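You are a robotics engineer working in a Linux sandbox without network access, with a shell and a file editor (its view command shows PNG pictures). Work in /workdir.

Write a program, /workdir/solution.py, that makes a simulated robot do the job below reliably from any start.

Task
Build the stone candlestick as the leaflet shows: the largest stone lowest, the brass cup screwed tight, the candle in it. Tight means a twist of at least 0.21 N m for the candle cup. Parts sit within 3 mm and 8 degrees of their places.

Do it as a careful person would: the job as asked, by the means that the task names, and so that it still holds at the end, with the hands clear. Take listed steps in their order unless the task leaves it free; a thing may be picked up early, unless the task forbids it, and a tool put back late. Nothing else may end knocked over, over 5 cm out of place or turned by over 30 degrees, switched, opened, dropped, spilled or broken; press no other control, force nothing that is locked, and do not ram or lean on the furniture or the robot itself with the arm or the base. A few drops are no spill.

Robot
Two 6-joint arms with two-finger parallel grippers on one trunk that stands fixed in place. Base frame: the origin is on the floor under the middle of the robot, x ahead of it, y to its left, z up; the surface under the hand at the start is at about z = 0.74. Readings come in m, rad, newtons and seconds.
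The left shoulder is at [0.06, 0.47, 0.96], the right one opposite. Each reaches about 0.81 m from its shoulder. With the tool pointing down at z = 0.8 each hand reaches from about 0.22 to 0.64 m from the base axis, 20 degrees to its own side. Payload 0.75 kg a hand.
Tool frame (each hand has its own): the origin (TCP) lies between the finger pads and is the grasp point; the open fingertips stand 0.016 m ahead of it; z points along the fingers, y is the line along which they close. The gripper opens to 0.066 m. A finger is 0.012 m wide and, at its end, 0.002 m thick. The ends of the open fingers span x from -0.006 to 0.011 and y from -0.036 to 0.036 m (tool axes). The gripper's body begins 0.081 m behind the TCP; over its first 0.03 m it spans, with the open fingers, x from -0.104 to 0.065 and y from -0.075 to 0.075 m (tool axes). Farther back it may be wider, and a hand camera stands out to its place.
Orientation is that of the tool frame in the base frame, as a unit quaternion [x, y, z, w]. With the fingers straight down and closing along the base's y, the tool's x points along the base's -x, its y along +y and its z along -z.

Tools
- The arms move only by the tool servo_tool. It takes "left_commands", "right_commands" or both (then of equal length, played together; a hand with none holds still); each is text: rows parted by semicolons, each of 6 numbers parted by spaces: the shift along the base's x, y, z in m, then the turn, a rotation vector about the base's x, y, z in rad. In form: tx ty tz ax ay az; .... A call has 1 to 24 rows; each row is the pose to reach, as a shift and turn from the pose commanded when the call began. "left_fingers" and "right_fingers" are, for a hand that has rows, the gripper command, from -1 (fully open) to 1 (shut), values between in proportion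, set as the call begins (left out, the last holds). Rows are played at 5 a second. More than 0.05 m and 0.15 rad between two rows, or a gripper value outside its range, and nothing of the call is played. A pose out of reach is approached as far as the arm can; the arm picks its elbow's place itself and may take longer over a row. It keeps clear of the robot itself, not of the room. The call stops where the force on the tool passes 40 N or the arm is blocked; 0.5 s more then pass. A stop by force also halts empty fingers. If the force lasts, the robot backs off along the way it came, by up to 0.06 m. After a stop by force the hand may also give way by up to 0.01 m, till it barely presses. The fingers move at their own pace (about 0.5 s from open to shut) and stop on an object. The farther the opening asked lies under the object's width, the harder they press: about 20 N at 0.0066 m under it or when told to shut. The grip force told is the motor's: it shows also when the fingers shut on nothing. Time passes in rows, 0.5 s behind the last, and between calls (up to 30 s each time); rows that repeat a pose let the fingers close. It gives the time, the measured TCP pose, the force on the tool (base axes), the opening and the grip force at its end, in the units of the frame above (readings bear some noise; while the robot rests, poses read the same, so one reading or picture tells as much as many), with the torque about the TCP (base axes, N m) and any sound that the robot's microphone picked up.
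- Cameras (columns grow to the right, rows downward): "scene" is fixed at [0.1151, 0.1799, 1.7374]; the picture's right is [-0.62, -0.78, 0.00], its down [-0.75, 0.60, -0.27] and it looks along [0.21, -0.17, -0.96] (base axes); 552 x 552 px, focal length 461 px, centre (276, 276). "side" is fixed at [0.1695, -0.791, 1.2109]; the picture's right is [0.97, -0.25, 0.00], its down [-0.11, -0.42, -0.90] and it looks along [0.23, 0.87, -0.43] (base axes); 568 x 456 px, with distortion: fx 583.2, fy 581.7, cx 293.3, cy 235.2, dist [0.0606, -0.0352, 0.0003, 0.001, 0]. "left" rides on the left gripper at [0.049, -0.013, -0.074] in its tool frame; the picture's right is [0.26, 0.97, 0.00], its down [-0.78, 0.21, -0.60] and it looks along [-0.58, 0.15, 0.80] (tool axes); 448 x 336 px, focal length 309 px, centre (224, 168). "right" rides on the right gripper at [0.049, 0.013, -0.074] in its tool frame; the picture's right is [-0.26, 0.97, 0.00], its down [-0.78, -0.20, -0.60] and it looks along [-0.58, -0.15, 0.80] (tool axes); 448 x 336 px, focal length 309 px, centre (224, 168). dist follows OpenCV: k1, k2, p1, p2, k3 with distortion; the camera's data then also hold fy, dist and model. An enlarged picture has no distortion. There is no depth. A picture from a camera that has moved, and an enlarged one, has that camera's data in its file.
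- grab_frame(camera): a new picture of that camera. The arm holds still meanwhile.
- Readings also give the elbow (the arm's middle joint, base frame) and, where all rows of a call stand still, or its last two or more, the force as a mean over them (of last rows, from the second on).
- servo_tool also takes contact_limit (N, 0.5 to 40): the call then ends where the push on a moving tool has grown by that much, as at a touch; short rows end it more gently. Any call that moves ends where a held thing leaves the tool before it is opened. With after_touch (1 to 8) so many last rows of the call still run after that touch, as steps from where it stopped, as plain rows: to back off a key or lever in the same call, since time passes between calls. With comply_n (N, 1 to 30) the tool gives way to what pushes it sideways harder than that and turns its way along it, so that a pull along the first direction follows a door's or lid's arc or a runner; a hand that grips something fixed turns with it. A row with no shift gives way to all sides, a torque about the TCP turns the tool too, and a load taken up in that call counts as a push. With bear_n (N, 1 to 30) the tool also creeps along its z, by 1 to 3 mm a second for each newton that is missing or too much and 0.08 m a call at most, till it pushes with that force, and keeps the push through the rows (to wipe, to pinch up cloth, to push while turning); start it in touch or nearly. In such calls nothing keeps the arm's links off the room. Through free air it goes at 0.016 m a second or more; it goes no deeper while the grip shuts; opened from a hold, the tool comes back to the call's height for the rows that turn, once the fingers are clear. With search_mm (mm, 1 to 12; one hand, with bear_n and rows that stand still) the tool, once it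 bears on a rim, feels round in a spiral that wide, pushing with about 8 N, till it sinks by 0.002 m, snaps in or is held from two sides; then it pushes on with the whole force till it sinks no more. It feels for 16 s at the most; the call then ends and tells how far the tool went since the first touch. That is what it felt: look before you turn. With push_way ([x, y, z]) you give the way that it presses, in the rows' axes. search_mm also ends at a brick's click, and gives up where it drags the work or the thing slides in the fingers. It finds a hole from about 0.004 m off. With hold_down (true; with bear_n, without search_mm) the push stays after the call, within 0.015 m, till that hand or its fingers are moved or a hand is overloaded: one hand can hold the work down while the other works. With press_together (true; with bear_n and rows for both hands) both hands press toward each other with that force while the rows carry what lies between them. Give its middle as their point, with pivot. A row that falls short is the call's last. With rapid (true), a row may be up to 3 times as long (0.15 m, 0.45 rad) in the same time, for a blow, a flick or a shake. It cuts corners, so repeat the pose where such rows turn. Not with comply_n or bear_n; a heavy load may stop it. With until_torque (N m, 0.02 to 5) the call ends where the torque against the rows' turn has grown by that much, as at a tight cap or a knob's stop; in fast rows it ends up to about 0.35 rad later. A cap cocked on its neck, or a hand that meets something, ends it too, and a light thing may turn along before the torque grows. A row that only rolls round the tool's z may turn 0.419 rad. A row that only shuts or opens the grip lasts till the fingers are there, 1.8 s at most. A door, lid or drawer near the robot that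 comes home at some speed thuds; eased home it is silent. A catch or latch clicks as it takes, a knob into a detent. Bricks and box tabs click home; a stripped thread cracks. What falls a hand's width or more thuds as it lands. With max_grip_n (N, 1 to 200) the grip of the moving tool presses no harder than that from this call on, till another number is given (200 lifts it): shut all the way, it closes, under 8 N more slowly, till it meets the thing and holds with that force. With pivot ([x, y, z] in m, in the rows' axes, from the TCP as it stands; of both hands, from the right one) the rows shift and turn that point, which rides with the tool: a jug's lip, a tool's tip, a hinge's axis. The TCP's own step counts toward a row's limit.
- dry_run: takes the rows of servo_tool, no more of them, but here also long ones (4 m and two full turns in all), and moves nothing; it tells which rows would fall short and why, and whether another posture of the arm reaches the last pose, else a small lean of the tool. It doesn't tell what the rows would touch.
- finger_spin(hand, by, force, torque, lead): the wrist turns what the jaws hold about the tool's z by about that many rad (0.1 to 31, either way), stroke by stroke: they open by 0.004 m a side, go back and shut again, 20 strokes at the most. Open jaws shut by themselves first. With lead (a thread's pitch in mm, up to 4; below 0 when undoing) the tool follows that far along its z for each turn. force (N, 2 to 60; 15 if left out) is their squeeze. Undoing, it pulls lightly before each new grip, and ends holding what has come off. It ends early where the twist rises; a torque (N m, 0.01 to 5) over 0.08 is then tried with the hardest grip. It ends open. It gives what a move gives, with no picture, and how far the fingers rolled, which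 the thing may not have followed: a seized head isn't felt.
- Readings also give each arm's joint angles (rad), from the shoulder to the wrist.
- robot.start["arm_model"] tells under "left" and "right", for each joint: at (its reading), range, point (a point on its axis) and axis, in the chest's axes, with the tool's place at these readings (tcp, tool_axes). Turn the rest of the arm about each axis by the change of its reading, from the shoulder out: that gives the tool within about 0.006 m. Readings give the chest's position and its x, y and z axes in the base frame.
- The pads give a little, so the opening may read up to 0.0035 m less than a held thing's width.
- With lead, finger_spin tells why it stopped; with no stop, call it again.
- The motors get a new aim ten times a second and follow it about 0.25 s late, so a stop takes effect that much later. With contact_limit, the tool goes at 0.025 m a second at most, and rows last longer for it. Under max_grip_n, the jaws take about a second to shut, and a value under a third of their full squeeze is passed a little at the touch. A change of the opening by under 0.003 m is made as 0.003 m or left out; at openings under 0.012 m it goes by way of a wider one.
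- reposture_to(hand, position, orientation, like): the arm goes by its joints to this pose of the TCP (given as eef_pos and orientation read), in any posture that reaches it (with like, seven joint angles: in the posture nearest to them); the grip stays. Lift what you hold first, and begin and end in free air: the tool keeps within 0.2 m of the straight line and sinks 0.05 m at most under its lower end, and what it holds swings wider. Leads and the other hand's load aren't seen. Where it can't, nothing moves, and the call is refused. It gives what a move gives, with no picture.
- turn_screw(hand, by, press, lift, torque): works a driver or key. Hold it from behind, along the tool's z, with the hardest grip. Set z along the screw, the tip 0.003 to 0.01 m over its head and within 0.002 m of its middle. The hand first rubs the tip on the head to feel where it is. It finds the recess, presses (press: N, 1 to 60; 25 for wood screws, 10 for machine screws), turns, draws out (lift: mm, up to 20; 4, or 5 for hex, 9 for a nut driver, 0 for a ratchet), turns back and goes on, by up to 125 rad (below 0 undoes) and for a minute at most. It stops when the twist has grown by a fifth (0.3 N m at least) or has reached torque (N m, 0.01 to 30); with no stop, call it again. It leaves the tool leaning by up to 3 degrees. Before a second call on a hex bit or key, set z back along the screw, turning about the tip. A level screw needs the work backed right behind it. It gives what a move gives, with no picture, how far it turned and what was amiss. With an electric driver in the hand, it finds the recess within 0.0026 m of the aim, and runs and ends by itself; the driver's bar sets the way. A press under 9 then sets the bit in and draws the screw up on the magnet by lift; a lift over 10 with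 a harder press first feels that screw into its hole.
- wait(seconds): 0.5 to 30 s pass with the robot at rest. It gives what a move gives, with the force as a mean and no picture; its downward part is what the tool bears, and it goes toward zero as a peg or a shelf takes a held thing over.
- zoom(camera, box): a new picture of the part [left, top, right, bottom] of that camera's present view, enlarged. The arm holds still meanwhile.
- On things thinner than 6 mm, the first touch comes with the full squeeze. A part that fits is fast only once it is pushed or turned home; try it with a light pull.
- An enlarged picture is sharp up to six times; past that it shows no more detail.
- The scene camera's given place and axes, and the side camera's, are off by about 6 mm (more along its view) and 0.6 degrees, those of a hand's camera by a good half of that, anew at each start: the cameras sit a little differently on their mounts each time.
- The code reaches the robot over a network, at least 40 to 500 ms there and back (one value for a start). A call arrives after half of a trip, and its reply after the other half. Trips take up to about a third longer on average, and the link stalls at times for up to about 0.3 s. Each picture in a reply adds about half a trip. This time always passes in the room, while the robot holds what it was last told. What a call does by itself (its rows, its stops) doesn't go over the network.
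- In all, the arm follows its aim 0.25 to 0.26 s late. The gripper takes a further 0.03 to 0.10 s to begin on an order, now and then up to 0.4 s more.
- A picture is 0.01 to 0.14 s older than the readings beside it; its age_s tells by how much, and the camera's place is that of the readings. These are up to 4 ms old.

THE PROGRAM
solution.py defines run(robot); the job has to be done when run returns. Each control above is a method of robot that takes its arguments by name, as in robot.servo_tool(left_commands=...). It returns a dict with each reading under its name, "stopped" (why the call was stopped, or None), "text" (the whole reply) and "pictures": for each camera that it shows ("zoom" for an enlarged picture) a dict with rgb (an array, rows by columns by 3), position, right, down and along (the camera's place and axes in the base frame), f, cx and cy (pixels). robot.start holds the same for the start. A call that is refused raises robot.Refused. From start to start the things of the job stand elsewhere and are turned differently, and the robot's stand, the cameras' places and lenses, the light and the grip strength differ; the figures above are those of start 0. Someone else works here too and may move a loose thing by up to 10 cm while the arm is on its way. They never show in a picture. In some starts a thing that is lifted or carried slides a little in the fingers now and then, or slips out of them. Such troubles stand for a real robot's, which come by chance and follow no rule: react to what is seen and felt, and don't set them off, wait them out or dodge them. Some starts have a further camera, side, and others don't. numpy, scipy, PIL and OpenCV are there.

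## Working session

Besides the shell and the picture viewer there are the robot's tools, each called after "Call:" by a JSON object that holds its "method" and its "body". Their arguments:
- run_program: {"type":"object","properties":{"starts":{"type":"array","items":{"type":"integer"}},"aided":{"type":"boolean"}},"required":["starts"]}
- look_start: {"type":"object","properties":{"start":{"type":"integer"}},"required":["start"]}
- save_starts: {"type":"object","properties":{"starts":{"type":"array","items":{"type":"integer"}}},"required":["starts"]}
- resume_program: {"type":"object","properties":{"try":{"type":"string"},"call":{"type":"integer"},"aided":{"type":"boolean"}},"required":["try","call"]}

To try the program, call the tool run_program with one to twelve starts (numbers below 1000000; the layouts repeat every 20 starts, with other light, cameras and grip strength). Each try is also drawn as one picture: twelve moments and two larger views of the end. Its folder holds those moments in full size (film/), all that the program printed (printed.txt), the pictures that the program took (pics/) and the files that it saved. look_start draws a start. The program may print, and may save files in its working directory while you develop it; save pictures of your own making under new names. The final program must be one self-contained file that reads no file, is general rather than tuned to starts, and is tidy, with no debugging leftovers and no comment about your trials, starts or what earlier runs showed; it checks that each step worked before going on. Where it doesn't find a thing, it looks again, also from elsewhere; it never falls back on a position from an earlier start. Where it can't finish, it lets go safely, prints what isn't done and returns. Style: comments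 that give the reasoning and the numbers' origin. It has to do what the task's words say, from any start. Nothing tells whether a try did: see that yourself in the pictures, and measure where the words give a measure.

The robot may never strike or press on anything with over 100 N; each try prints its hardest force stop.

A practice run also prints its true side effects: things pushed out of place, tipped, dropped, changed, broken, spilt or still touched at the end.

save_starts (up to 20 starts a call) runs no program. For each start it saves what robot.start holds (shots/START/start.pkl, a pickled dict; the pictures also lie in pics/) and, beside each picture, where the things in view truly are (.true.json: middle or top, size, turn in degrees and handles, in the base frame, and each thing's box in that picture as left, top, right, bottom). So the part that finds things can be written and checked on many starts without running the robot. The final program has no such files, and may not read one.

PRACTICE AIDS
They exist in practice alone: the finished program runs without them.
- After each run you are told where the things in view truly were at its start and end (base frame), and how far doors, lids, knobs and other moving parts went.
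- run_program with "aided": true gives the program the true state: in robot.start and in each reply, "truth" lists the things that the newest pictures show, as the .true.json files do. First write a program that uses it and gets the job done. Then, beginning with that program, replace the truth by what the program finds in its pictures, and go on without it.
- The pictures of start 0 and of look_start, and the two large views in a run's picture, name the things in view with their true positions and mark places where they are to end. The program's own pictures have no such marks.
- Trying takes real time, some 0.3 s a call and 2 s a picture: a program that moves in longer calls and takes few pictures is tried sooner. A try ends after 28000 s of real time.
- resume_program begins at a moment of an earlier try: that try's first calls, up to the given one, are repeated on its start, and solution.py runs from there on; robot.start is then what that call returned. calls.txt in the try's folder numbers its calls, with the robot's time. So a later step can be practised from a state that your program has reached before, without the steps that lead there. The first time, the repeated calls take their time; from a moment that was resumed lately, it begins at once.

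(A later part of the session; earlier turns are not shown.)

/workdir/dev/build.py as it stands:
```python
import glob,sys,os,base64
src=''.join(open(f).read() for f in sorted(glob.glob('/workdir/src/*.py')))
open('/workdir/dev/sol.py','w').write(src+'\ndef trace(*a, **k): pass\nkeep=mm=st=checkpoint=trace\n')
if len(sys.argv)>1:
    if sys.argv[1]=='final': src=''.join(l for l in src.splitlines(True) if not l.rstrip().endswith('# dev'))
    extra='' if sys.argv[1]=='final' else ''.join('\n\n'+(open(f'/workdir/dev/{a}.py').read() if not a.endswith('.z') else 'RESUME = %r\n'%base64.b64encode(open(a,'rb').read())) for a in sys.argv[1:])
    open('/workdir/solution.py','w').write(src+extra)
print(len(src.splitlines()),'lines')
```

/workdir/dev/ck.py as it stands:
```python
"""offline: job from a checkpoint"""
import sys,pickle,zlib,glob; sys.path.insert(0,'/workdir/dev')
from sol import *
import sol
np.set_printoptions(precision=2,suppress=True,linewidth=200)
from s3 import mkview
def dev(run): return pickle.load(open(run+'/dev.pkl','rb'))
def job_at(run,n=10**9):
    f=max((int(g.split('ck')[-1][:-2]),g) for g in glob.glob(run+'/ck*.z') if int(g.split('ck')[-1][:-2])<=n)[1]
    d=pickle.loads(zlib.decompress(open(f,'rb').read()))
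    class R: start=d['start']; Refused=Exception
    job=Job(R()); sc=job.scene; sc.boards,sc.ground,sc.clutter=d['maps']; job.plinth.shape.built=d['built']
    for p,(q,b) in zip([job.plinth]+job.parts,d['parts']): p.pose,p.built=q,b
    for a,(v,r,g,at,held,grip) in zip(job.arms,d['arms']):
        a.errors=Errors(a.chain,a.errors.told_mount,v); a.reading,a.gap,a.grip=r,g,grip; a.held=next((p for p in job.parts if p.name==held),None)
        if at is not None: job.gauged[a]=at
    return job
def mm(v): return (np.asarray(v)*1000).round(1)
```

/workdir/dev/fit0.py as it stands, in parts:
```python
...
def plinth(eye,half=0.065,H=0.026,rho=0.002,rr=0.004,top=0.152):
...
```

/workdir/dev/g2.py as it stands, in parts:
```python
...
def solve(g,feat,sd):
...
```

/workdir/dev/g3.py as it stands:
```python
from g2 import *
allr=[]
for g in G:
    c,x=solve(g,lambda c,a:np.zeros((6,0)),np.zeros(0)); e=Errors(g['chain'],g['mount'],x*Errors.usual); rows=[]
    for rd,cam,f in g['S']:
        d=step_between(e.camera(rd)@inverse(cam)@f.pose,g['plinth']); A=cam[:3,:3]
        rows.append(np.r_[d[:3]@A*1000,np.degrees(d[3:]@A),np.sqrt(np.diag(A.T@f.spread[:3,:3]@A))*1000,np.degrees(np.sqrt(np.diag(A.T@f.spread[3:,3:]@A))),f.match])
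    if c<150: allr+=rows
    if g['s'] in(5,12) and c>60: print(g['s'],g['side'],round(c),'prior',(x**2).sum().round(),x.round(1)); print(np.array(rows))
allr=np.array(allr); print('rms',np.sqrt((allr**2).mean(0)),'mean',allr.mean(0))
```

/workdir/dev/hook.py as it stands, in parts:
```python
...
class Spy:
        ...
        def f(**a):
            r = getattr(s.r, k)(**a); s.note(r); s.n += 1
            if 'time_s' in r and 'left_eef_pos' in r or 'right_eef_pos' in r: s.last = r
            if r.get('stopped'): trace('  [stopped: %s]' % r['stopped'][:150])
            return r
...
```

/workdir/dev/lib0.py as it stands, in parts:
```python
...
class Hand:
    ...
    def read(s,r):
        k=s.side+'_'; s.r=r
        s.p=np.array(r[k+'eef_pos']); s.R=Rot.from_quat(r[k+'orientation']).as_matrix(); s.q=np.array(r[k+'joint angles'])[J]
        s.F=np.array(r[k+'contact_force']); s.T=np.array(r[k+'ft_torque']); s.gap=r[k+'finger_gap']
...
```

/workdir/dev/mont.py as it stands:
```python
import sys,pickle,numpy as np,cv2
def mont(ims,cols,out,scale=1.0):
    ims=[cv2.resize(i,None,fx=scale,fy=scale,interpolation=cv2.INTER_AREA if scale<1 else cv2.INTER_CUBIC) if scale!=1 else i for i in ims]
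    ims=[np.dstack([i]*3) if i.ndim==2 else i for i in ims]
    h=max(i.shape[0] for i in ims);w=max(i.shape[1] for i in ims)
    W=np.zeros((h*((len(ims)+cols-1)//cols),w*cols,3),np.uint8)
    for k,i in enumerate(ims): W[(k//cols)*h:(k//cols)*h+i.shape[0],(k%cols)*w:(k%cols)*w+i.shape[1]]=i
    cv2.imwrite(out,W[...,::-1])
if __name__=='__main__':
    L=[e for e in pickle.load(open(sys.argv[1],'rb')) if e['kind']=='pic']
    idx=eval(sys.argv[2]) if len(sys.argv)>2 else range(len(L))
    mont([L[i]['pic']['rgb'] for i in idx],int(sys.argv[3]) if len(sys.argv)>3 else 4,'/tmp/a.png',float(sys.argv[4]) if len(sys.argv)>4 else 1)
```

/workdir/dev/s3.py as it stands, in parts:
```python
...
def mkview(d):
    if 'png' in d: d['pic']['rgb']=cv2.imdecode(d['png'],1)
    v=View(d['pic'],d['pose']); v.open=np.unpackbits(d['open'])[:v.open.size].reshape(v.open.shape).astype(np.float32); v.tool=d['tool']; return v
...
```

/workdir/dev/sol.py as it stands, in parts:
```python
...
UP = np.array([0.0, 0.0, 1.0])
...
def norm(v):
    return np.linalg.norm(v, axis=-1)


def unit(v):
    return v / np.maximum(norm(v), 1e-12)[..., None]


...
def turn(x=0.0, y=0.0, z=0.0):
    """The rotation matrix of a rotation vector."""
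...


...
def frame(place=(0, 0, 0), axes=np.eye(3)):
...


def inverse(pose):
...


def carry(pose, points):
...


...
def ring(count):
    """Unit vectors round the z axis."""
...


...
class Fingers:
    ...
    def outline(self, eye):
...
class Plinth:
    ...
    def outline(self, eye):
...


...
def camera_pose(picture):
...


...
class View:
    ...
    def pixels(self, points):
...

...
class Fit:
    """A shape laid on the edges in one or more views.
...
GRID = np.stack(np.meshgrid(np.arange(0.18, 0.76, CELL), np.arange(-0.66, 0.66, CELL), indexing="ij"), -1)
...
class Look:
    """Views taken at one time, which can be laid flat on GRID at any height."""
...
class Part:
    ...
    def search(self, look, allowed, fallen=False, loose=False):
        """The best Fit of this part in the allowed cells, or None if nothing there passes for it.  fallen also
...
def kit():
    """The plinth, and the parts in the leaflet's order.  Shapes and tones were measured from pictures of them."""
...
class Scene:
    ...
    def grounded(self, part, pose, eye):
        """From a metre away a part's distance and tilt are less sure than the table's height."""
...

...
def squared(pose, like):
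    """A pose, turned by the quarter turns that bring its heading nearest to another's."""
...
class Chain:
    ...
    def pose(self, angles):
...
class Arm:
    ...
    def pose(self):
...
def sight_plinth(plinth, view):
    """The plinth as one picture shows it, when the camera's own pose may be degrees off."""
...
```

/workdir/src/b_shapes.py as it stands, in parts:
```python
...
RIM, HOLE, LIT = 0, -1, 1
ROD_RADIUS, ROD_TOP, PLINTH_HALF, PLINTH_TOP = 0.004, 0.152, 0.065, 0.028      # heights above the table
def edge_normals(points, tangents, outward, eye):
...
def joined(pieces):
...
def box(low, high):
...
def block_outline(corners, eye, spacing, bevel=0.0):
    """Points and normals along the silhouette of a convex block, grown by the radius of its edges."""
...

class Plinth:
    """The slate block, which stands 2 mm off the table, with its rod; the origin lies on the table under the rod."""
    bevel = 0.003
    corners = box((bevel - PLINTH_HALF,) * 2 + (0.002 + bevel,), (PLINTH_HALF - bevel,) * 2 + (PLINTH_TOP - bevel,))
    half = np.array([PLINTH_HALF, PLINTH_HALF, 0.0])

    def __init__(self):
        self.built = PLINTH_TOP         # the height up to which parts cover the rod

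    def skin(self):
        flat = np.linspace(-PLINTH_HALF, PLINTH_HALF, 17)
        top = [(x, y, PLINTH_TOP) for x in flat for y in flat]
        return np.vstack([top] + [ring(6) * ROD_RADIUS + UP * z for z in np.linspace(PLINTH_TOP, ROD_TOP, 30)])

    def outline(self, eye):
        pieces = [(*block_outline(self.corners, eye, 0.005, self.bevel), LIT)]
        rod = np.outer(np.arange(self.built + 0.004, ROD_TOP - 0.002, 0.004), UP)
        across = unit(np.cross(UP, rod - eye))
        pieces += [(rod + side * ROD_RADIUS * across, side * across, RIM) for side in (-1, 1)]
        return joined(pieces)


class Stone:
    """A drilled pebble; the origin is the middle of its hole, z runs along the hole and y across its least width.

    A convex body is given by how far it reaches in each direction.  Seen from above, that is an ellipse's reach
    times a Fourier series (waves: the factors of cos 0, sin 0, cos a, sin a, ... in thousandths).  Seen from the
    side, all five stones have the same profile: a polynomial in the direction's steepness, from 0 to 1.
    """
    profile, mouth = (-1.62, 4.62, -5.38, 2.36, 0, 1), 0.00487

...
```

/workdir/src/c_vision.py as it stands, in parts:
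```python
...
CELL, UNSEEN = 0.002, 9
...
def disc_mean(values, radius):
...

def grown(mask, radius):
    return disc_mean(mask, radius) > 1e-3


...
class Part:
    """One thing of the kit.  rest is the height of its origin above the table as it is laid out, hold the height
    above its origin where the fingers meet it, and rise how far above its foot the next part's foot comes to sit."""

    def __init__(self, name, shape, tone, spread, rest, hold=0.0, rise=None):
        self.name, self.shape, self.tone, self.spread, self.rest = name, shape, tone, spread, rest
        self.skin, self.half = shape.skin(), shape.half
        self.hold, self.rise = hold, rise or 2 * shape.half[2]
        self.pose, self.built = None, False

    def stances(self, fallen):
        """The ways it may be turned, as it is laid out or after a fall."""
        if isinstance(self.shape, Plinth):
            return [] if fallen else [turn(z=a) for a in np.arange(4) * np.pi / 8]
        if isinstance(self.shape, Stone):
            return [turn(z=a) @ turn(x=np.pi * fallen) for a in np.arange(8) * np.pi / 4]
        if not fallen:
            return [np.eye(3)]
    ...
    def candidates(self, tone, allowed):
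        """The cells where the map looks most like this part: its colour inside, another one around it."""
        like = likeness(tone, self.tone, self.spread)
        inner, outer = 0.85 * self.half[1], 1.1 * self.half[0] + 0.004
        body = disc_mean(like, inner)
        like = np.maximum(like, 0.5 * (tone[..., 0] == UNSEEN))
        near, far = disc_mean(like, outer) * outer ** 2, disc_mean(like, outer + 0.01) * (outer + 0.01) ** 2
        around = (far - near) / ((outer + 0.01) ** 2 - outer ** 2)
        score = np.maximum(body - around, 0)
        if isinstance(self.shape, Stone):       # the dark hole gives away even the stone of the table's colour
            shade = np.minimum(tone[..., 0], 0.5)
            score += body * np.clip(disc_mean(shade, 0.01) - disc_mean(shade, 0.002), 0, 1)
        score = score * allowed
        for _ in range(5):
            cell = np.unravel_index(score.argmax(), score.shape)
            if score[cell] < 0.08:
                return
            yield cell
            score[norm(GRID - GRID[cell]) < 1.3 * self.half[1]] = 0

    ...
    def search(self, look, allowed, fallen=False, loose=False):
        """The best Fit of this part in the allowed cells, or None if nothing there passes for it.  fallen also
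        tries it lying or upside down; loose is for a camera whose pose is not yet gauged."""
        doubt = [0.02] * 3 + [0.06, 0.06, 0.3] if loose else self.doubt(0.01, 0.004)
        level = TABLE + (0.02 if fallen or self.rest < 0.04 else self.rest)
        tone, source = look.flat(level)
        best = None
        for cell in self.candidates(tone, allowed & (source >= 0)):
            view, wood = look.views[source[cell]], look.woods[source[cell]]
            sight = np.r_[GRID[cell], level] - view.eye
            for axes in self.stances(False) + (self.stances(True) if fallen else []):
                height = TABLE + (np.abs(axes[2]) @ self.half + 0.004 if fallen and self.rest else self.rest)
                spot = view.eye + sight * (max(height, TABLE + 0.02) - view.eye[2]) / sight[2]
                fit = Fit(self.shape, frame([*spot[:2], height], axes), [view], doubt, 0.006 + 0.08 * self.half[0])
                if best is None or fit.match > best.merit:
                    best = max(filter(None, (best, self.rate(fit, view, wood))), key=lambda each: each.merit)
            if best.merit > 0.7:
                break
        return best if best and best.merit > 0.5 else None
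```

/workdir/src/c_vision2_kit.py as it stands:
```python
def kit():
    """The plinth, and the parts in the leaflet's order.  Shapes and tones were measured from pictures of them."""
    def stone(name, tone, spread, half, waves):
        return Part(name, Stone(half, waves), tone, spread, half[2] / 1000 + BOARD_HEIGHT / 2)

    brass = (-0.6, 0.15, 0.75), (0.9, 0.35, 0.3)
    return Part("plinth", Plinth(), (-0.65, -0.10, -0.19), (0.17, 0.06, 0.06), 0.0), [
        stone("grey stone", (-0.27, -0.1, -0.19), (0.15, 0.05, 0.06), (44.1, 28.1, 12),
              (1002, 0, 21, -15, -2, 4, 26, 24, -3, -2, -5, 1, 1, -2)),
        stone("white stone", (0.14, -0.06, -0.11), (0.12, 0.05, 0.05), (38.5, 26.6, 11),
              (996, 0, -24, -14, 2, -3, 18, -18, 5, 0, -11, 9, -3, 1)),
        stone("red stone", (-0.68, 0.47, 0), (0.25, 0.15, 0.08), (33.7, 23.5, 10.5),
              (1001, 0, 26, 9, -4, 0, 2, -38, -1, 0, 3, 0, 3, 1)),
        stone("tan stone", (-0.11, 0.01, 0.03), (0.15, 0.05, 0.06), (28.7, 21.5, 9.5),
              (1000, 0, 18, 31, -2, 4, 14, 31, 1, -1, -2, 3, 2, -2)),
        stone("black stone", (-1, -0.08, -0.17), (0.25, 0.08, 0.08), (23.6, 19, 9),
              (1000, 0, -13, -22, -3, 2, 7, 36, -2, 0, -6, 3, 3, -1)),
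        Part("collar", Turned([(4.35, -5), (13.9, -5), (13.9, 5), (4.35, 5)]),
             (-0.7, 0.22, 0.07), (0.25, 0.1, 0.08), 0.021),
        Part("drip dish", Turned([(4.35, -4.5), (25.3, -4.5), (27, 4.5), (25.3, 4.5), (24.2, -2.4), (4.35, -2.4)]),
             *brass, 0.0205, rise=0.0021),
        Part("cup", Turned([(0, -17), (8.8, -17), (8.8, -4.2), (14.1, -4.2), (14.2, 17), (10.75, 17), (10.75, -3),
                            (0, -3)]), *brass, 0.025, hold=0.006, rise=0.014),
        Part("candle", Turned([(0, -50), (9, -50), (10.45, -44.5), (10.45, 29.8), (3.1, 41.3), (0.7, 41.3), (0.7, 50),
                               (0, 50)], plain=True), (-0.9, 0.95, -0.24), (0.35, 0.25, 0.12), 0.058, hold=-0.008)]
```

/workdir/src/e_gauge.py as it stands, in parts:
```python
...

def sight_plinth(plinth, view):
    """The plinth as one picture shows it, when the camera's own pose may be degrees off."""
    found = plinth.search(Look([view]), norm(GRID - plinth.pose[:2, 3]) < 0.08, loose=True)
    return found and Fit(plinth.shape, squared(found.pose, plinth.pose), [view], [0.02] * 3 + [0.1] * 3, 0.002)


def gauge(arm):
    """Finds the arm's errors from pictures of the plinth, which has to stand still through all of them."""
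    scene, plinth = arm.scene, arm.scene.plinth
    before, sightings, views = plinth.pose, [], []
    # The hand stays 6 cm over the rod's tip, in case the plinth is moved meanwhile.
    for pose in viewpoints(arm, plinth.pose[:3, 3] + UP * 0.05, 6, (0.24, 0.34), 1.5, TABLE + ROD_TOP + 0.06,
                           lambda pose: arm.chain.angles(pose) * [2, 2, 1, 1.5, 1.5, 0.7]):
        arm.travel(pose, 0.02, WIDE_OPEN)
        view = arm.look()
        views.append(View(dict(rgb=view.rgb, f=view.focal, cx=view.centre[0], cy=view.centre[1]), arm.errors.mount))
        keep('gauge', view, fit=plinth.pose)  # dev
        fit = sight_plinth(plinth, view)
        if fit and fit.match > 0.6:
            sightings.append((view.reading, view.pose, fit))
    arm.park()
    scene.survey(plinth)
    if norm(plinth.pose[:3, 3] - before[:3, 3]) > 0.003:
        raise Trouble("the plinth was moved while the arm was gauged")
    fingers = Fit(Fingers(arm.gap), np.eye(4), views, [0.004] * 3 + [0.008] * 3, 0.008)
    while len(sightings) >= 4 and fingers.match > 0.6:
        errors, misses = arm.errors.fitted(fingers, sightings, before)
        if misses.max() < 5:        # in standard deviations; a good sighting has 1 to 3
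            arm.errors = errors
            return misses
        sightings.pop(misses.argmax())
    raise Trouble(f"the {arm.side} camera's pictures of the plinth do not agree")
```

View /tmp/a.png

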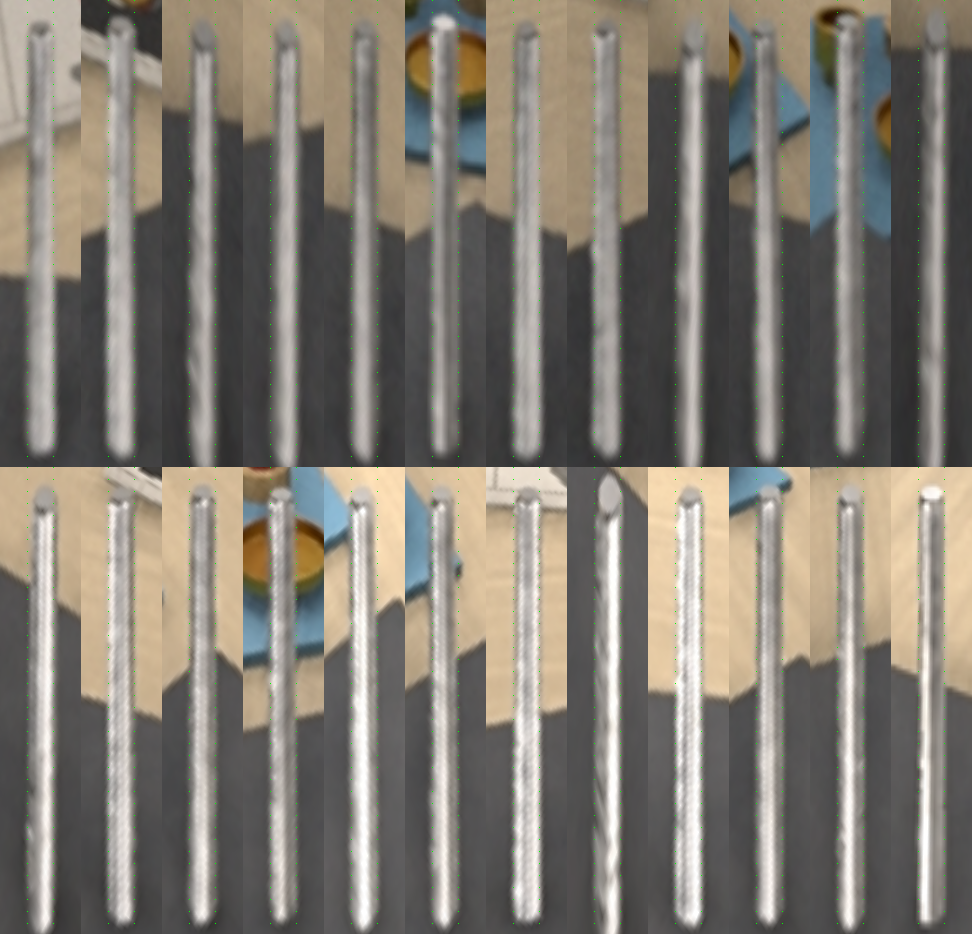

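```bash
cd /workdir && python3 dev/g3.py; grep -h "^[0-9]* gauge" runs/019_start{5,12,10,3,4,9}/trace.txt
```

```text
5 left 152 prior 14.0 [-0.7  0.5 -0.2  2.  -0.8  0.2  1.6  0.5 -1.2 -0.7 -0.4 -0.3 -0.7 -0.7 -0.5 -1.4 -0.4]
[[ 0.03 -0.11  0.54 -0.54 -0.22 -0.07  0.07  0.07  0.4   0.18  0.11  0.07  0.95]
 [ 0.17 -0.08 -0.49 -0.03 -0.01  0.08  0.08  0.07  0.48  0.16  0.15  0.08  0.92]
 [-0.29  0.1   0.23 -0.03 -0.6  -0.13  0.08  0.08  0.37  0.35  0.19  0.09  0.8 ]
 [ 0.21 -0.08  0.08  0.27  0.51  0.24  0.07  0.07  0.34  0.16  0.15  0.07  0.8 ]
 [-0.06  0.   -1.56  0.87  0.41 -0.02  0.08  0.08  0.46  0.21  0.14  0.07  0.93]
 [ 0.07 -0.02  0.34 -0.32 -0.16 -0.12  0.07  0.08  0.29  0.23  0.32  0.08  0.81]]
5 right 97 prior 17.0 [-0.5  0.4  0.1  0.7 -0.6 -1.3  2.   0.5 -0.7  0.8  0.1  0.3 -0.3 -0.5 -0.1  2.7 -1.1]
[[ 0.09 -0.16 -0.04 -0.02  0.08  0.05  0.07  0.08  0.43  0.17  0.12  0.07  0.94]
 [-0.06  0.2   0.72 -0.46 -0.13 -0.    0.09  0.08  0.5   0.4   0.14  0.08  0.94]
 [ 0.02 -0.09  0.9  -0.14 -0.59 -0.11  0.07  0.07  0.4   0.13  0.14  0.07  0.95]
 [ 0.05 -0.03  0.3   0.21  0.63  0.1   0.08  0.08  0.42  0.18  0.31  0.09  0.91]
 [ 0.08  0.17  0.1  -0.42  0.02 -0.09  0.07  0.07  0.31  0.21  0.07  0.07  0.81]
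 [-0.01 -0.16 -0.33  0.05  0.07  0.04  0.07  0.07  0.41  0.18  0.18  0.07  0.94]]
12 left 77 prior 10.0 [-0.1 -0.   0.2 -0.2  0.2  0.6  0.1  0.6  0.1  0.3 -0.6 -0.8  0.3  0.2 -0.6 -2.7 -0.1]
[[ 0.19  0.13  0.38  0.17 -0.5  -0.15  0.07  0.08  0.39  0.19  0.23  0.08  0.89]
 [ 0.15  0.15  0.48 -0.08  0.01  0.08  0.07  0.07  0.38  0.15  0.1   0.07  0.93]
 [-0.07 -0.01 -0.36  0.3   0.15 -0.02  0.08  0.07  0.44  0.16  0.18  0.07  0.86]
 [-0.24 -0.05  0.24 -0.05 -0.02  0.01  0.08  0.07  0.43  0.15  0.11  0.07  0.96]
 [-0.04  0.16 -0.06  0.13  0.07 -0.    0.07  0.07  0.4   0.22  0.16  0.08  0.83]
 [ 0.03  0.08 -0.25  0.31  0.11  0.07  0.07  0.07  0.4   0.18  0.15  0.07  0.89]]
12 right 935 prior 97.0 [-1.1  0.5 -0.5  1.7 -1.3  0.3 -1.6 -1.1  1.3 -0.4 -0.2  0.8 -0.4 -0.   0.7 -5.8 -7.1]
[[ 0.64 -0.32  0.76 -1.69 -0.08  0.2   0.09  0.09  0.41  0.19  0.13  0.07  0.87]
 [ 0.07  0.3  -0.04 -1.16  0.83  0.01  0.07  0.1   0.4   0.21  0.13  0.07  0.86]
 [-0.    0.15  0.93  0.49 -1.42 -0.4   0.07  0.1   0.33  0.17  0.33  0.1   0.69]
 [ 0.37  0.    0.82 -1.17 -1.23 -0.03  0.08  0.08  0.38  0.25  0.35  0.1   0.73]
 [-0.21 -0.04 -0.92  1.35  0.13  0.1   0.07  0.07  0.38  0.17  0.08  0.07  0.94]
 [-0.02 -0.08 -0.12  0.97 -0.21  0.15  0.07  0.07  0.32  0.13  0.14  0.07  0.94]]
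rms [0.16 0.17 0.47 0.19 0.17 0.06 0.07 0.07 0.39 0.19 0.17 0.07 0.92] mean [ 0.   -0.02  0.05 -0.01  0.   -0.    0.07  0.07  0.38  0.19  0.16  0.07  0.92]
35 gauge left [2.27 2.58 2.16 2.94 1.47 2.9 ] [-1.48 0.15 -0.2 5.86 -1.05 -0.05]
114 gauge left [3.56 2.79 4.51 4.2 2.68] [-1.14 0.17 -0.11 5.87 -1.19 0.34]
139 gauge right [2.45 2.2 3.62 1.66 2.72] [-0.66 0.03 0.12 2.07 -0.86 -2.42]
34 gauge left [2.01 2.7 1.35 1.27 2.89] [-0.16 -0.02 0.2 -0.73 0.28 1.02]
76 gauge left [1.61 3.04 1.13 1.37 1.5 2.03] [-0.41 -0.13 0.09 -0.72 0.42 0.86]
101 gauge right [2.7 1.74 2.57 1.95] [-1.93 0.1 -0.47 5.16 -1.92 0.03]
33 gauge left [1.94 2.11 1.79 2. 2.42 2.45] [-0.65 -0.1 0.04 1.69 1.19 -1.17]
146 gauge left [2.22 2.75 2.62 2.5 1.98] [-0.6 -0.07 0.24 1.69 1.04 -1.04]
171 gauge right [1.99 1.28 1.16 1.81 1.29 2.34] [0.46 0.46 0.17 -2.31 -0.98 0.88]
34 gauge left [1.98 2.04 2.7 3.18 3.3 2.5 ] [1.37 -0.18 -0.65 -2.7 0.78 4.78]
108 gauge left [0.85 2.07 1.49 3.22 1.32] [1.49 0.36 -0.69 -2.72 0.72 4.94]
133 gauge right [1.02 2.31 2.52 2.43 2.35 3.5 ] [0.63 -0.11 -0.31 0.87 -1.14 2.28]
33 gauge left [2.14 1.14 1.49 1.98 0.89 2.06] [-0.13 0.08 0.34 0.08 -0.84 -3.73]
77 gauge left [1.73 2.78 2.72 4.14 1.81 1.16] [-0.31 -0.03 0.38 0.1 -0.85 -3.86]
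102 gauge right [1.86 2.07 4.12 1.3 1.48] [-0.19 0.41 -0.16 0.76 -1.38 0.2 ]
34 gauge left [4.04 3.83 2.88 3.87 3.24 3.4 ] [1.73 -0.03 -0.02 -3.48 0.87 0.86]
91 gauge right [1.53 2.86 2.37 2.37 3.83 2.52] [0.13 0.46 0.19 -0.74 -0.1 -1.12]
171 gauge left [1.31 1.65 2.25 3.17 2.86] [1.51 0.4 0.05 -3.49 0.57 0.74]
196 gauge right [4.53 4.81 2.31 3.2 4.8 4.22] [0.06 0.64 0.13 -0.65 -0.07 -1.06]
```

```bash
cd /workdir && cat > dev/g6.py <<'EOF'
from ck import *
from mont import mont
import sys
s,a,b=map(int,sys.argv[1:4])
r=f'runs/019_start{s}'; D=[d for d in dev(r) if d['tag']=='gauge'][a:b]; PL=kit()[0]; ims=[]
for d in D:
    v=mkview(d); PL.pose=d['fit']; f=sight_plinth(PL,v)
    if not f: continue
    k=3; im=cv2.resize(v.rgb,None,fx=k,fy=k,interpolation=cv2.INTER_CUBIC); im=(255*(im/255.)**.8).astype(np.uint8)
    p,n,kd=PL.shape.outline(carry(inverse(f.pose),v.eye)); P=carry(f.pose,p); px=v.pixels(P)
    for u in px*k: cv2.circle(im,(int(u[0]),int(u[1])),1,(255,0,255),-1)
    c=((px.min(0)+px.max(0))/2*k).astype(int); im=cv2.copyMakeBorder(im,330,330,330,330,0); ims.append(im[c[1]:c[1]+660,c[0]:c[0]+660]); print(round(f.match,2),d['tplinth'])
mont(ims,3,'/tmp/a.png')
EOF
python3 dev/g6.py 12 12 18
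```

```text
0.87 {'name': 'slate plinth', 'centre': [0.385, -0.04, 0.816], 'size': [0.13, 0.13, 0.152], 'yaw': -98.0, 'tilt': 0, 'foot_top_z': [0.74, 0.892]}
0.86 {'name': 'slate plinth', 'centre': [0.385, -0.04, 0.816], 'size': [0.13, 0.13, 0.152], 'yaw': -98.0, 'tilt': 0, 'foot_top_z': [0.74, 0.892]}
0.69 {'name': 'slate plinth', 'centre': [0.385, -0.04, 0.816], 'size': [0.13, 0.13, 0.152], 'yaw': -98.0, 'tilt': 0, 'foot_top_z': [0.74, 0.892]}
0.73 {'name': 'slate plinth', 'centre': [0.385, -0.04, 0.816], 'size': [0.13, 0.13, 0.152], 'yaw': -98.0, 'tilt': 0, 'foot_top_z': [0.74, 0.892]}
0.94 {'name': 'slate plinth', 'centre': [0.385, -0.04, 0.816], 'size': [0.13, 0.13, 0.152], 'yaw': -98.0, 'tilt': 0, 'foot_top_z': [0.74, 0.892]}
0.94 {'name': 'slate plinth', 'centre': [0.385, -0.04, 0.816], 'size': [0.13, 0.13, 0.152], 'yaw': -98.0, 'tilt': 0, 'foot_top_z': [0.74, 0.892]}
```

View /tmp/a.png

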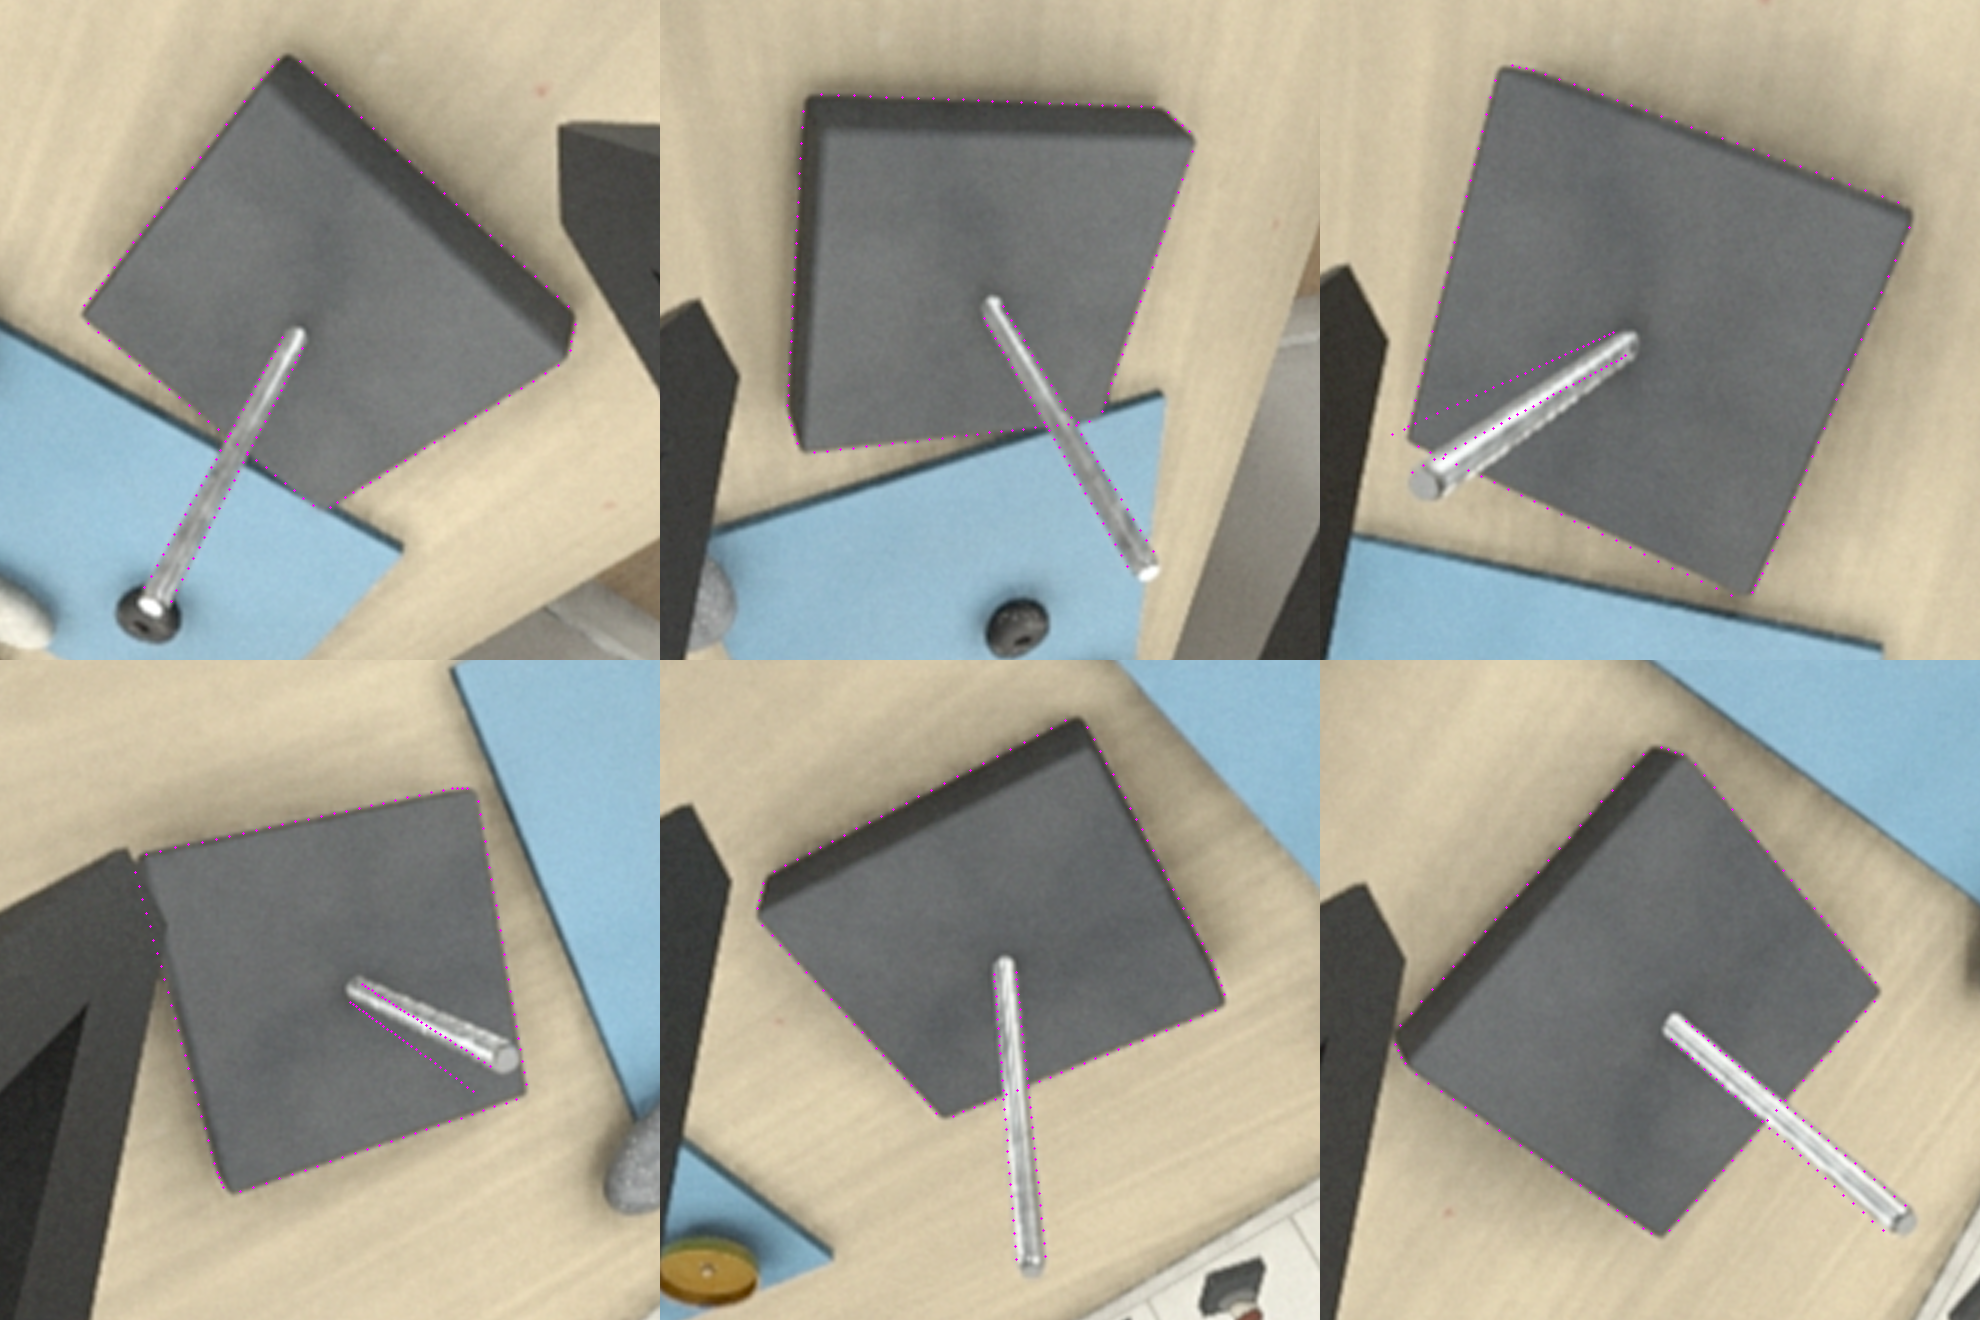

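```bash
cd /workdir && cp -r src /tmp/src_019 && python3 - <<'EOF'
import re
p='src/b_shapes.py'; s=open(p).read()
old=s[s.index('class Plinth:'):s.index('class Stone:')]
new='''class Rod:
    """The threaded rod from some height up, with its chamfered tip; the origin lies on the table under it."""
    radius, tip = 0.0037, 0.0031        # as it looks: the thread's grooves take a little off its 8 mm

    def __init__(self, start, spacing):
        self.heights = np.arange(ROD_TOP - 0.002, start, -spacing)

    def outline(self, eye):
        axis = np.outer(self.heights, UP)
        across, out = unit(np.cross(UP, axis - eye)), ring(24)
        out = out[out @ unit(eye * [1, 1, 0]) < -0.3][:12 * len(axis)]      # the far side of the tip's face
        rim = out * self.tip + UP * ROD_TOP
        return joined([(axis + side * self.radius * across, side * across, RIM) for side in (-1, 1)]
                      + [(rim, edge_normals(rim, np.cross(UP, out), out, eye), RIM)])


class Plinth:
    """The slate block, which stands 2 mm off the table, with its rod; the origin lies on the table under the rod."""
    bevel = 0.003
    corners = box((bevel - PLINTH_HALF,) * 2 + (0.002 + bevel,), (PLINTH_HALF - bevel,) * 2 + (PLINTH_TOP - bevel,))
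    half = np.array([PLINTH_HALF, PLINTH_HALF, 0.0])

    def __init__(self, built=PLINTH_TOP):
        self.built = built              # the height up to which parts cover the rod

    def skin(self):
        flat = np.linspace(-PLINTH_HALF, PLINTH_HALF, 17)
        top = [(x, y, PLINTH_TOP) for x in flat for y in flat]
        return np.vstack([top] + [ring(6) * ROD_RADIUS + UP * z for z in np.linspace(PLINTH_TOP, ROD_TOP, 30)])

    def outline(self, eye):
        block = joined([(*block_outline(self.corners, eye, 0.005, self.bevel), LIT)])
        return tuple(map(np.concatenate, zip(block, Rod(self.built + 0.004, 0.004).outline(eye))))


'''
s=s.replace(old,new); open(p,'w').write(s)
p='src/e_gauge.py'; s=open(p).read()
old=s[s.index('def sight_plinth'):s.index('def gauge')]
new='''def sight_plinth(plinth, view):
    """The plinth as one picture shows it, when the camera's own pose may be degrees off.  The block is fitted
    first.  That leaves the tilt unsure by a degree or two, so the rod is tried at several."""
    found = plinth.search(Look([view]), norm(GRID - plinth.pose[:2, 3]) < 0.08, loose=True)
    if found is None:
        return None
    doubt, middle = [0.02] * 3 + [0.1] * 3, frame(UP * 0.02)
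    block = Fit(Plinth(ROD_TOP), squared(found.pose, plinth.pose), [view], doubt, 0.004).pose
    return max((Fit(plinth.shape, block @ middle @ frame(axes=turn(*tilt)) @ inverse(middle), [view], doubt, 0.002)
                for tilt in np.vstack([np.zeros(3), 0.02 * ring(6)])), key=lambda fit: fit.match)


'''
s=s.replace(old,new); open(p,'w').write(s)
EOF
python3 dev/build.py && cat > dev/g7.py <<'EOF'
"""cache raw gauge views, then refit"""
from g2 import *
import json,os,time
if not os.path.exists('dev/gviews.pkl'):
  out=[]
  for s in (0,1,2,3,4,5,6,7,8,9,10,12):
    r=f'runs/019_start{s}'; j=job_at(r,9); D=[d for d in dev(r) if d['tag']=='gauge']
    J=[(f,json.load(open(f))) for f in sorted(glob.glob(r+'/pics/*.json')) if 'true' not in f and ('left' in f or 'right' in f)]
    for g in range(0,len(D)-5,6):
        S=[]
        for d in D[g:g+6]:
            v=mkview(d); f,c=min(J,key=lambda e:norm(np.array(e[1]['position'])-v.eye)+norm(np.array(e[1]['along'])-v.pose[:3,2])*.1+(0 if np.array_equal(cv2.imread(e[0][:-4]+'png')[...,::-1],v.rgb) else 1) if norm(np.array(e[1]['position'])-v.eye)<.04 else 9)
            arm=j.left if 'left' in f else j.right; d['pic'].pop('rgb'); S.append((camera_pose(c)@inverse(arm.errors.told_mount),d))
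        out.append(S)
  pickle.dump(out,open('dev/gviews.pkl','wb'))
V=pickle.load(open('dev/gviews.pkl','rb')); PL=kit()[0]
if __name__=='__main__':
  if len(sys.argv)>1: Rod.radius,Rod.tip=map(float,sys.argv[1:3])
  cs=[]; ms=[]; t=time.time()
  for g,S in zip(G,V):
    c0,_=solve(g,lambda c,a:np.zeros((6,0)),np.zeros(0)); N=[]
    for rd,d in S:
        v=mkview(d); PL.pose=d['fit']; f=sight_plinth(PL,v)
        if f and f.match>.6: N.append((rd,v.pose,f)); ms.append(f.match)
    g['S']=N; c,x=solve(g,lambda c,a:np.zeros((6,0)),np.zeros(0)); cs.append(c); print('%d%s %d>%d(%d)'%(g['s'],g['side'][0],c0,c,len(N)),end='  ',flush=True)
  print('\nmean',np.mean(cs),np.median(cs),np.mean(ms),time.time()-t)
EOF
python3 dev/g7.py
```

```text
1616 lines
0r 28>35(6)  0l 68>56(6)  0l 61>86(6)  0r 56>47(6)  1l 42>41(6)  1l 22>27(6)  1r 66>51(6)  2r 56>69(6)  2l 41>47(6)  2l 33>38(6)  2r 79>87(6)  3l 60>60(6)  3l 307>57(6)  3r 64>65(6)  4l 40>43(6)  4l 67>66(6)  4r 783>60(6)  5l 53>55(6)  5l 152>76(6)  5r 97>109(6)  6r 28>30(6)  6l 55>49(6)  6r 55>64(6)  7l 31254>33548(6)  7l 89>76(6)  7l 51>55(6)  7r 77>95(6)  8l 45>43(6)  8l 55>60(6)  8r 39>64(6)  9l 90>79(6)  9r 56>67(6)  9l 840>44(6)  9r 117>133(6)  10l 46>104(6)  10l 175>170(6)  10r 38>34(6)  12l 76>66(6)  12l 40>40(6)  12r 935>89(6)  
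mean 902.6551067684786 60.6235118767869 0.9265765002087479 62.70620250701904
```

```bash
cd /workdir && (python3 dev/g7.py .0035 .0031 | tail -1 & python3 dev/g7.py .0037 .0034 | tail -1; wait;  python3 dev/g7.py .0039 .0031 | tail -1 & python3 dev/g7.py .0037 .0028 | tail -1; wait); python3 dev/g6.py 10 6 12 >/dev/null; python3 -c "
import cv2; a=cv2.imread('/tmp/a.png'); cv2.imwrite('/tmp/a.png',cv2.resize(a,None,fx=.7,fy=.7,interpolation=cv2.INTER_AREA))"
```

```text
mean 923.6775311821963 74.10665828936109 0.9273586705232791 56.997554063797
mean 921.5699996646742 61.19919638053911 0.9253955069482314 58.24354124069214
mean 1093.479843055502 51.73775343014965 0.9196839422118699 54.01031827926636
mean 920.227408708276 62.08123179159636 0.9273793859643163 54.1728880405426
```

View /tmp/a.png

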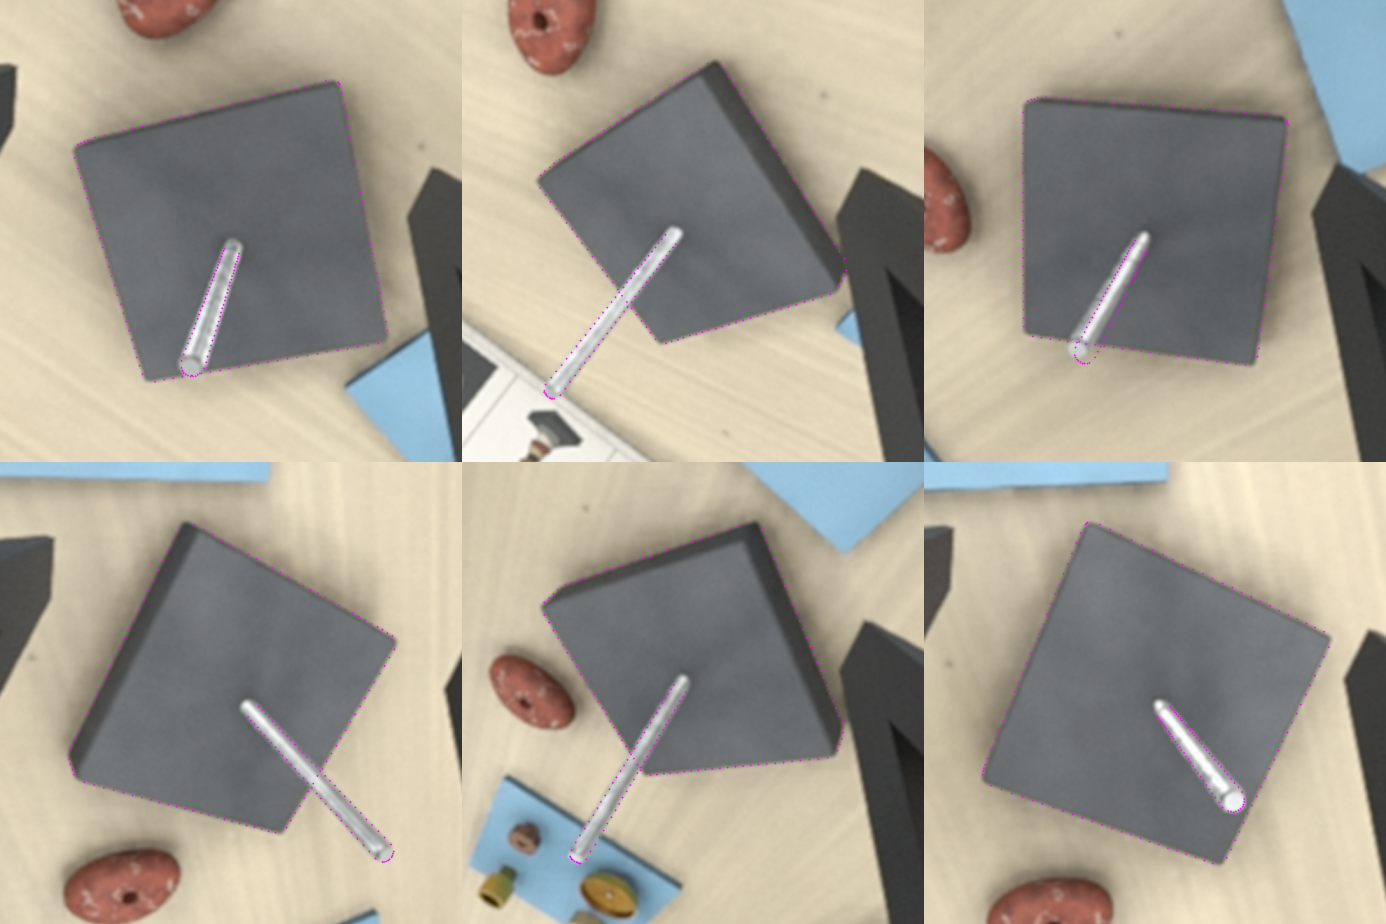

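```bash
cd /workdir
python3 - <<'EOF'
def sub(p,old,new,cnt=1):
    s=open(p).read(); assert s.count(old)>=1,(p,old); open(p,'w').write(s.replace(old,new,cnt))
sub('src/b_shapes.py','radius, tip = 0.0037, 0.0031 ','radius, tip = 0.0038, 0.0031 ')
p='src/c_vision.py'
sub(p,'''    """One thing of the kit.  rest is the height of its origin above the table as it is laid out, hold the height
    above its origin where the fingers meet it, and rise how far above its foot the next part's foot comes to sit."""

    def __init__(self, name, shape, tone, spread, rest, hold=0.0, rise=None):
        self.name, self.shape, self.tone, self.spread, self.rest = name, shape, tone, spread, rest
        self.skin, self.half = shape.skin(), shape.half
        self.hold, self.rise = hold, rise or 2 * shape.half[2]
''','''    """One thing of the kit.  rest is the height of its origin above the table as it is laid out, hold the height
    above its origin where the fingers meet it, dip how far below its foot their tips may reach, and rise how far
    above its foot the next part's foot comes to sit."""

    def __init__(self, name, shape, tone, spread, rest, hold=0.0, dip=-0.001, rise=None):
        self.name, self.shape, self.tone, self.spread, self.rest = name, shape, tone, spread, rest
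        self.skin, self.half = shape.skin(), shape.half
        self.hold, self.dip, self.rise = hold, dip, rise or 2 * shape.half[2]
''')
sub(p,'''def grown(mask, radius):''','''def ring_mean(values, inner, outer):
    return (disc_mean(values, outer) * outer ** 2 - disc_mean(values, inner) * inner ** 2) / (outer ** 2 - inner ** 2)


def grown(mask, radius):''')
sub(p,'''        inner, outer = 0.85 * self.half[1], 1.1 * self.half[0] + 0.004
        body = disc_mean(like, inner)
        like = np.maximum(like, 0.5 * (tone[..., 0] == UNSEEN))
        near, far = disc_mean(like, outer) * outer ** 2, disc_mean(like, outer + 0.01) * (outer + 0.01) ** 2
        around = (far - near) / ((outer + 0.01) ** 2 - outer ** 2)
''','''        # The stack may cover the plinth's middle.
        body = ring_mean(like, *self.half[1] * np.array((0.75, 1) if isinstance(self.shape, Plinth) else (0, 0.85)))
        outer = 1.1 * self.half[0] + 0.004
        around = ring_mean(np.maximum(like, 0.5 * (tone[..., 0] == UNSEEN)), outer, outer + 0.01)
''')
sub(p,'''else self.doubt(0.01, 0.004)''','''else self.doubt(0.01, 0.015 if fallen else 0.004)''')
p='src/c_vision2_kit.py'
sub(p,'(-0.7, 0.22, 0.07), (0.25, 0.1, 0.08), 0.021),','(-0.7, 0.22, 0.07), (0.25, 0.1, 0.08), 0.021, dip=0.002),')
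sub(p,'*brass, 0.0205, rise=0.0021),','*brass, 0.0205, hold=0.0035, dip=0.004, rise=0.0021),')
sub(p,'hold=0.006, rise=0.014','hold=0.007, rise=0.014')
sub(p,'0.058, hold=-0.008)','0.058, hold=-0.002)')
EOF
python3 dev/build.py; cat > dev/sv2.py <<'EOF'
"""plinth search on every kept tile set of a run"""
from ck import *
import time
for r in sorted(glob.glob('runs/019_start*')):
    D=[d for d in dev(r) if d['tag']=='tile']; o=r[-7:]; j=job_at(r,9)
    for i in range(0,len(D),3):
        look=Look([mkview(d) for d in D[i:i+3]]); n=D[i]['n']; jj=job_at(r,max(n,9)); PL=jj.plinth; nb=sum(p.built for p in jj.parts)
        if nb==0 and i>0: continue
        f=PL.search(look,(GRID[..., 0] < 0.68) & (np.abs(GRID[..., 1]) < 0.6)); o+='  %d:%s'%(nb,'NONE' if f is None else '%.2f/%.0f'%(f.merit,1000*norm(jj.scene.grounded(PL,f.pose,look.views[0].eye)[:2,3]-PL.pose[:2,3])))
    print(o,flush=True)
EOF
python3 dev/sv2.py
```

```text
1620 lines
_start0  0:0.92/0  2:0.94/0  2:0.94/0  2:0.94/0
_start1  0:0.86/0  6:0.87/0  6:0.87/0  6:0.87/0
start10  0:0.99/0  7:0.95/22  7:0.95/22  7:0.95/22
start12  0:0.95/0  1:0.94/4  1:0.95/4  1:0.95/4
_start2  0:0.89/0  7:0.85/19  7:0.85/19  7:0.85/19
_start3  0:0.98/0
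_start4  0:0.96/0  7:0.66/1
_start5  0:0.94/0
_start6  0:0.93/0  7:1.00/0  7:1.00/0  7:1.00/0
_start7  0:0.98/0  3:0.99/0  3:0.98/0  3:0.99/0
_start8  0:0.98/0  7:0.99/6  7:0.99/6  7:0.99/6
_start9  0:0.80/0  7:0.89/1  7:0.89/1  7:0.89/1
```

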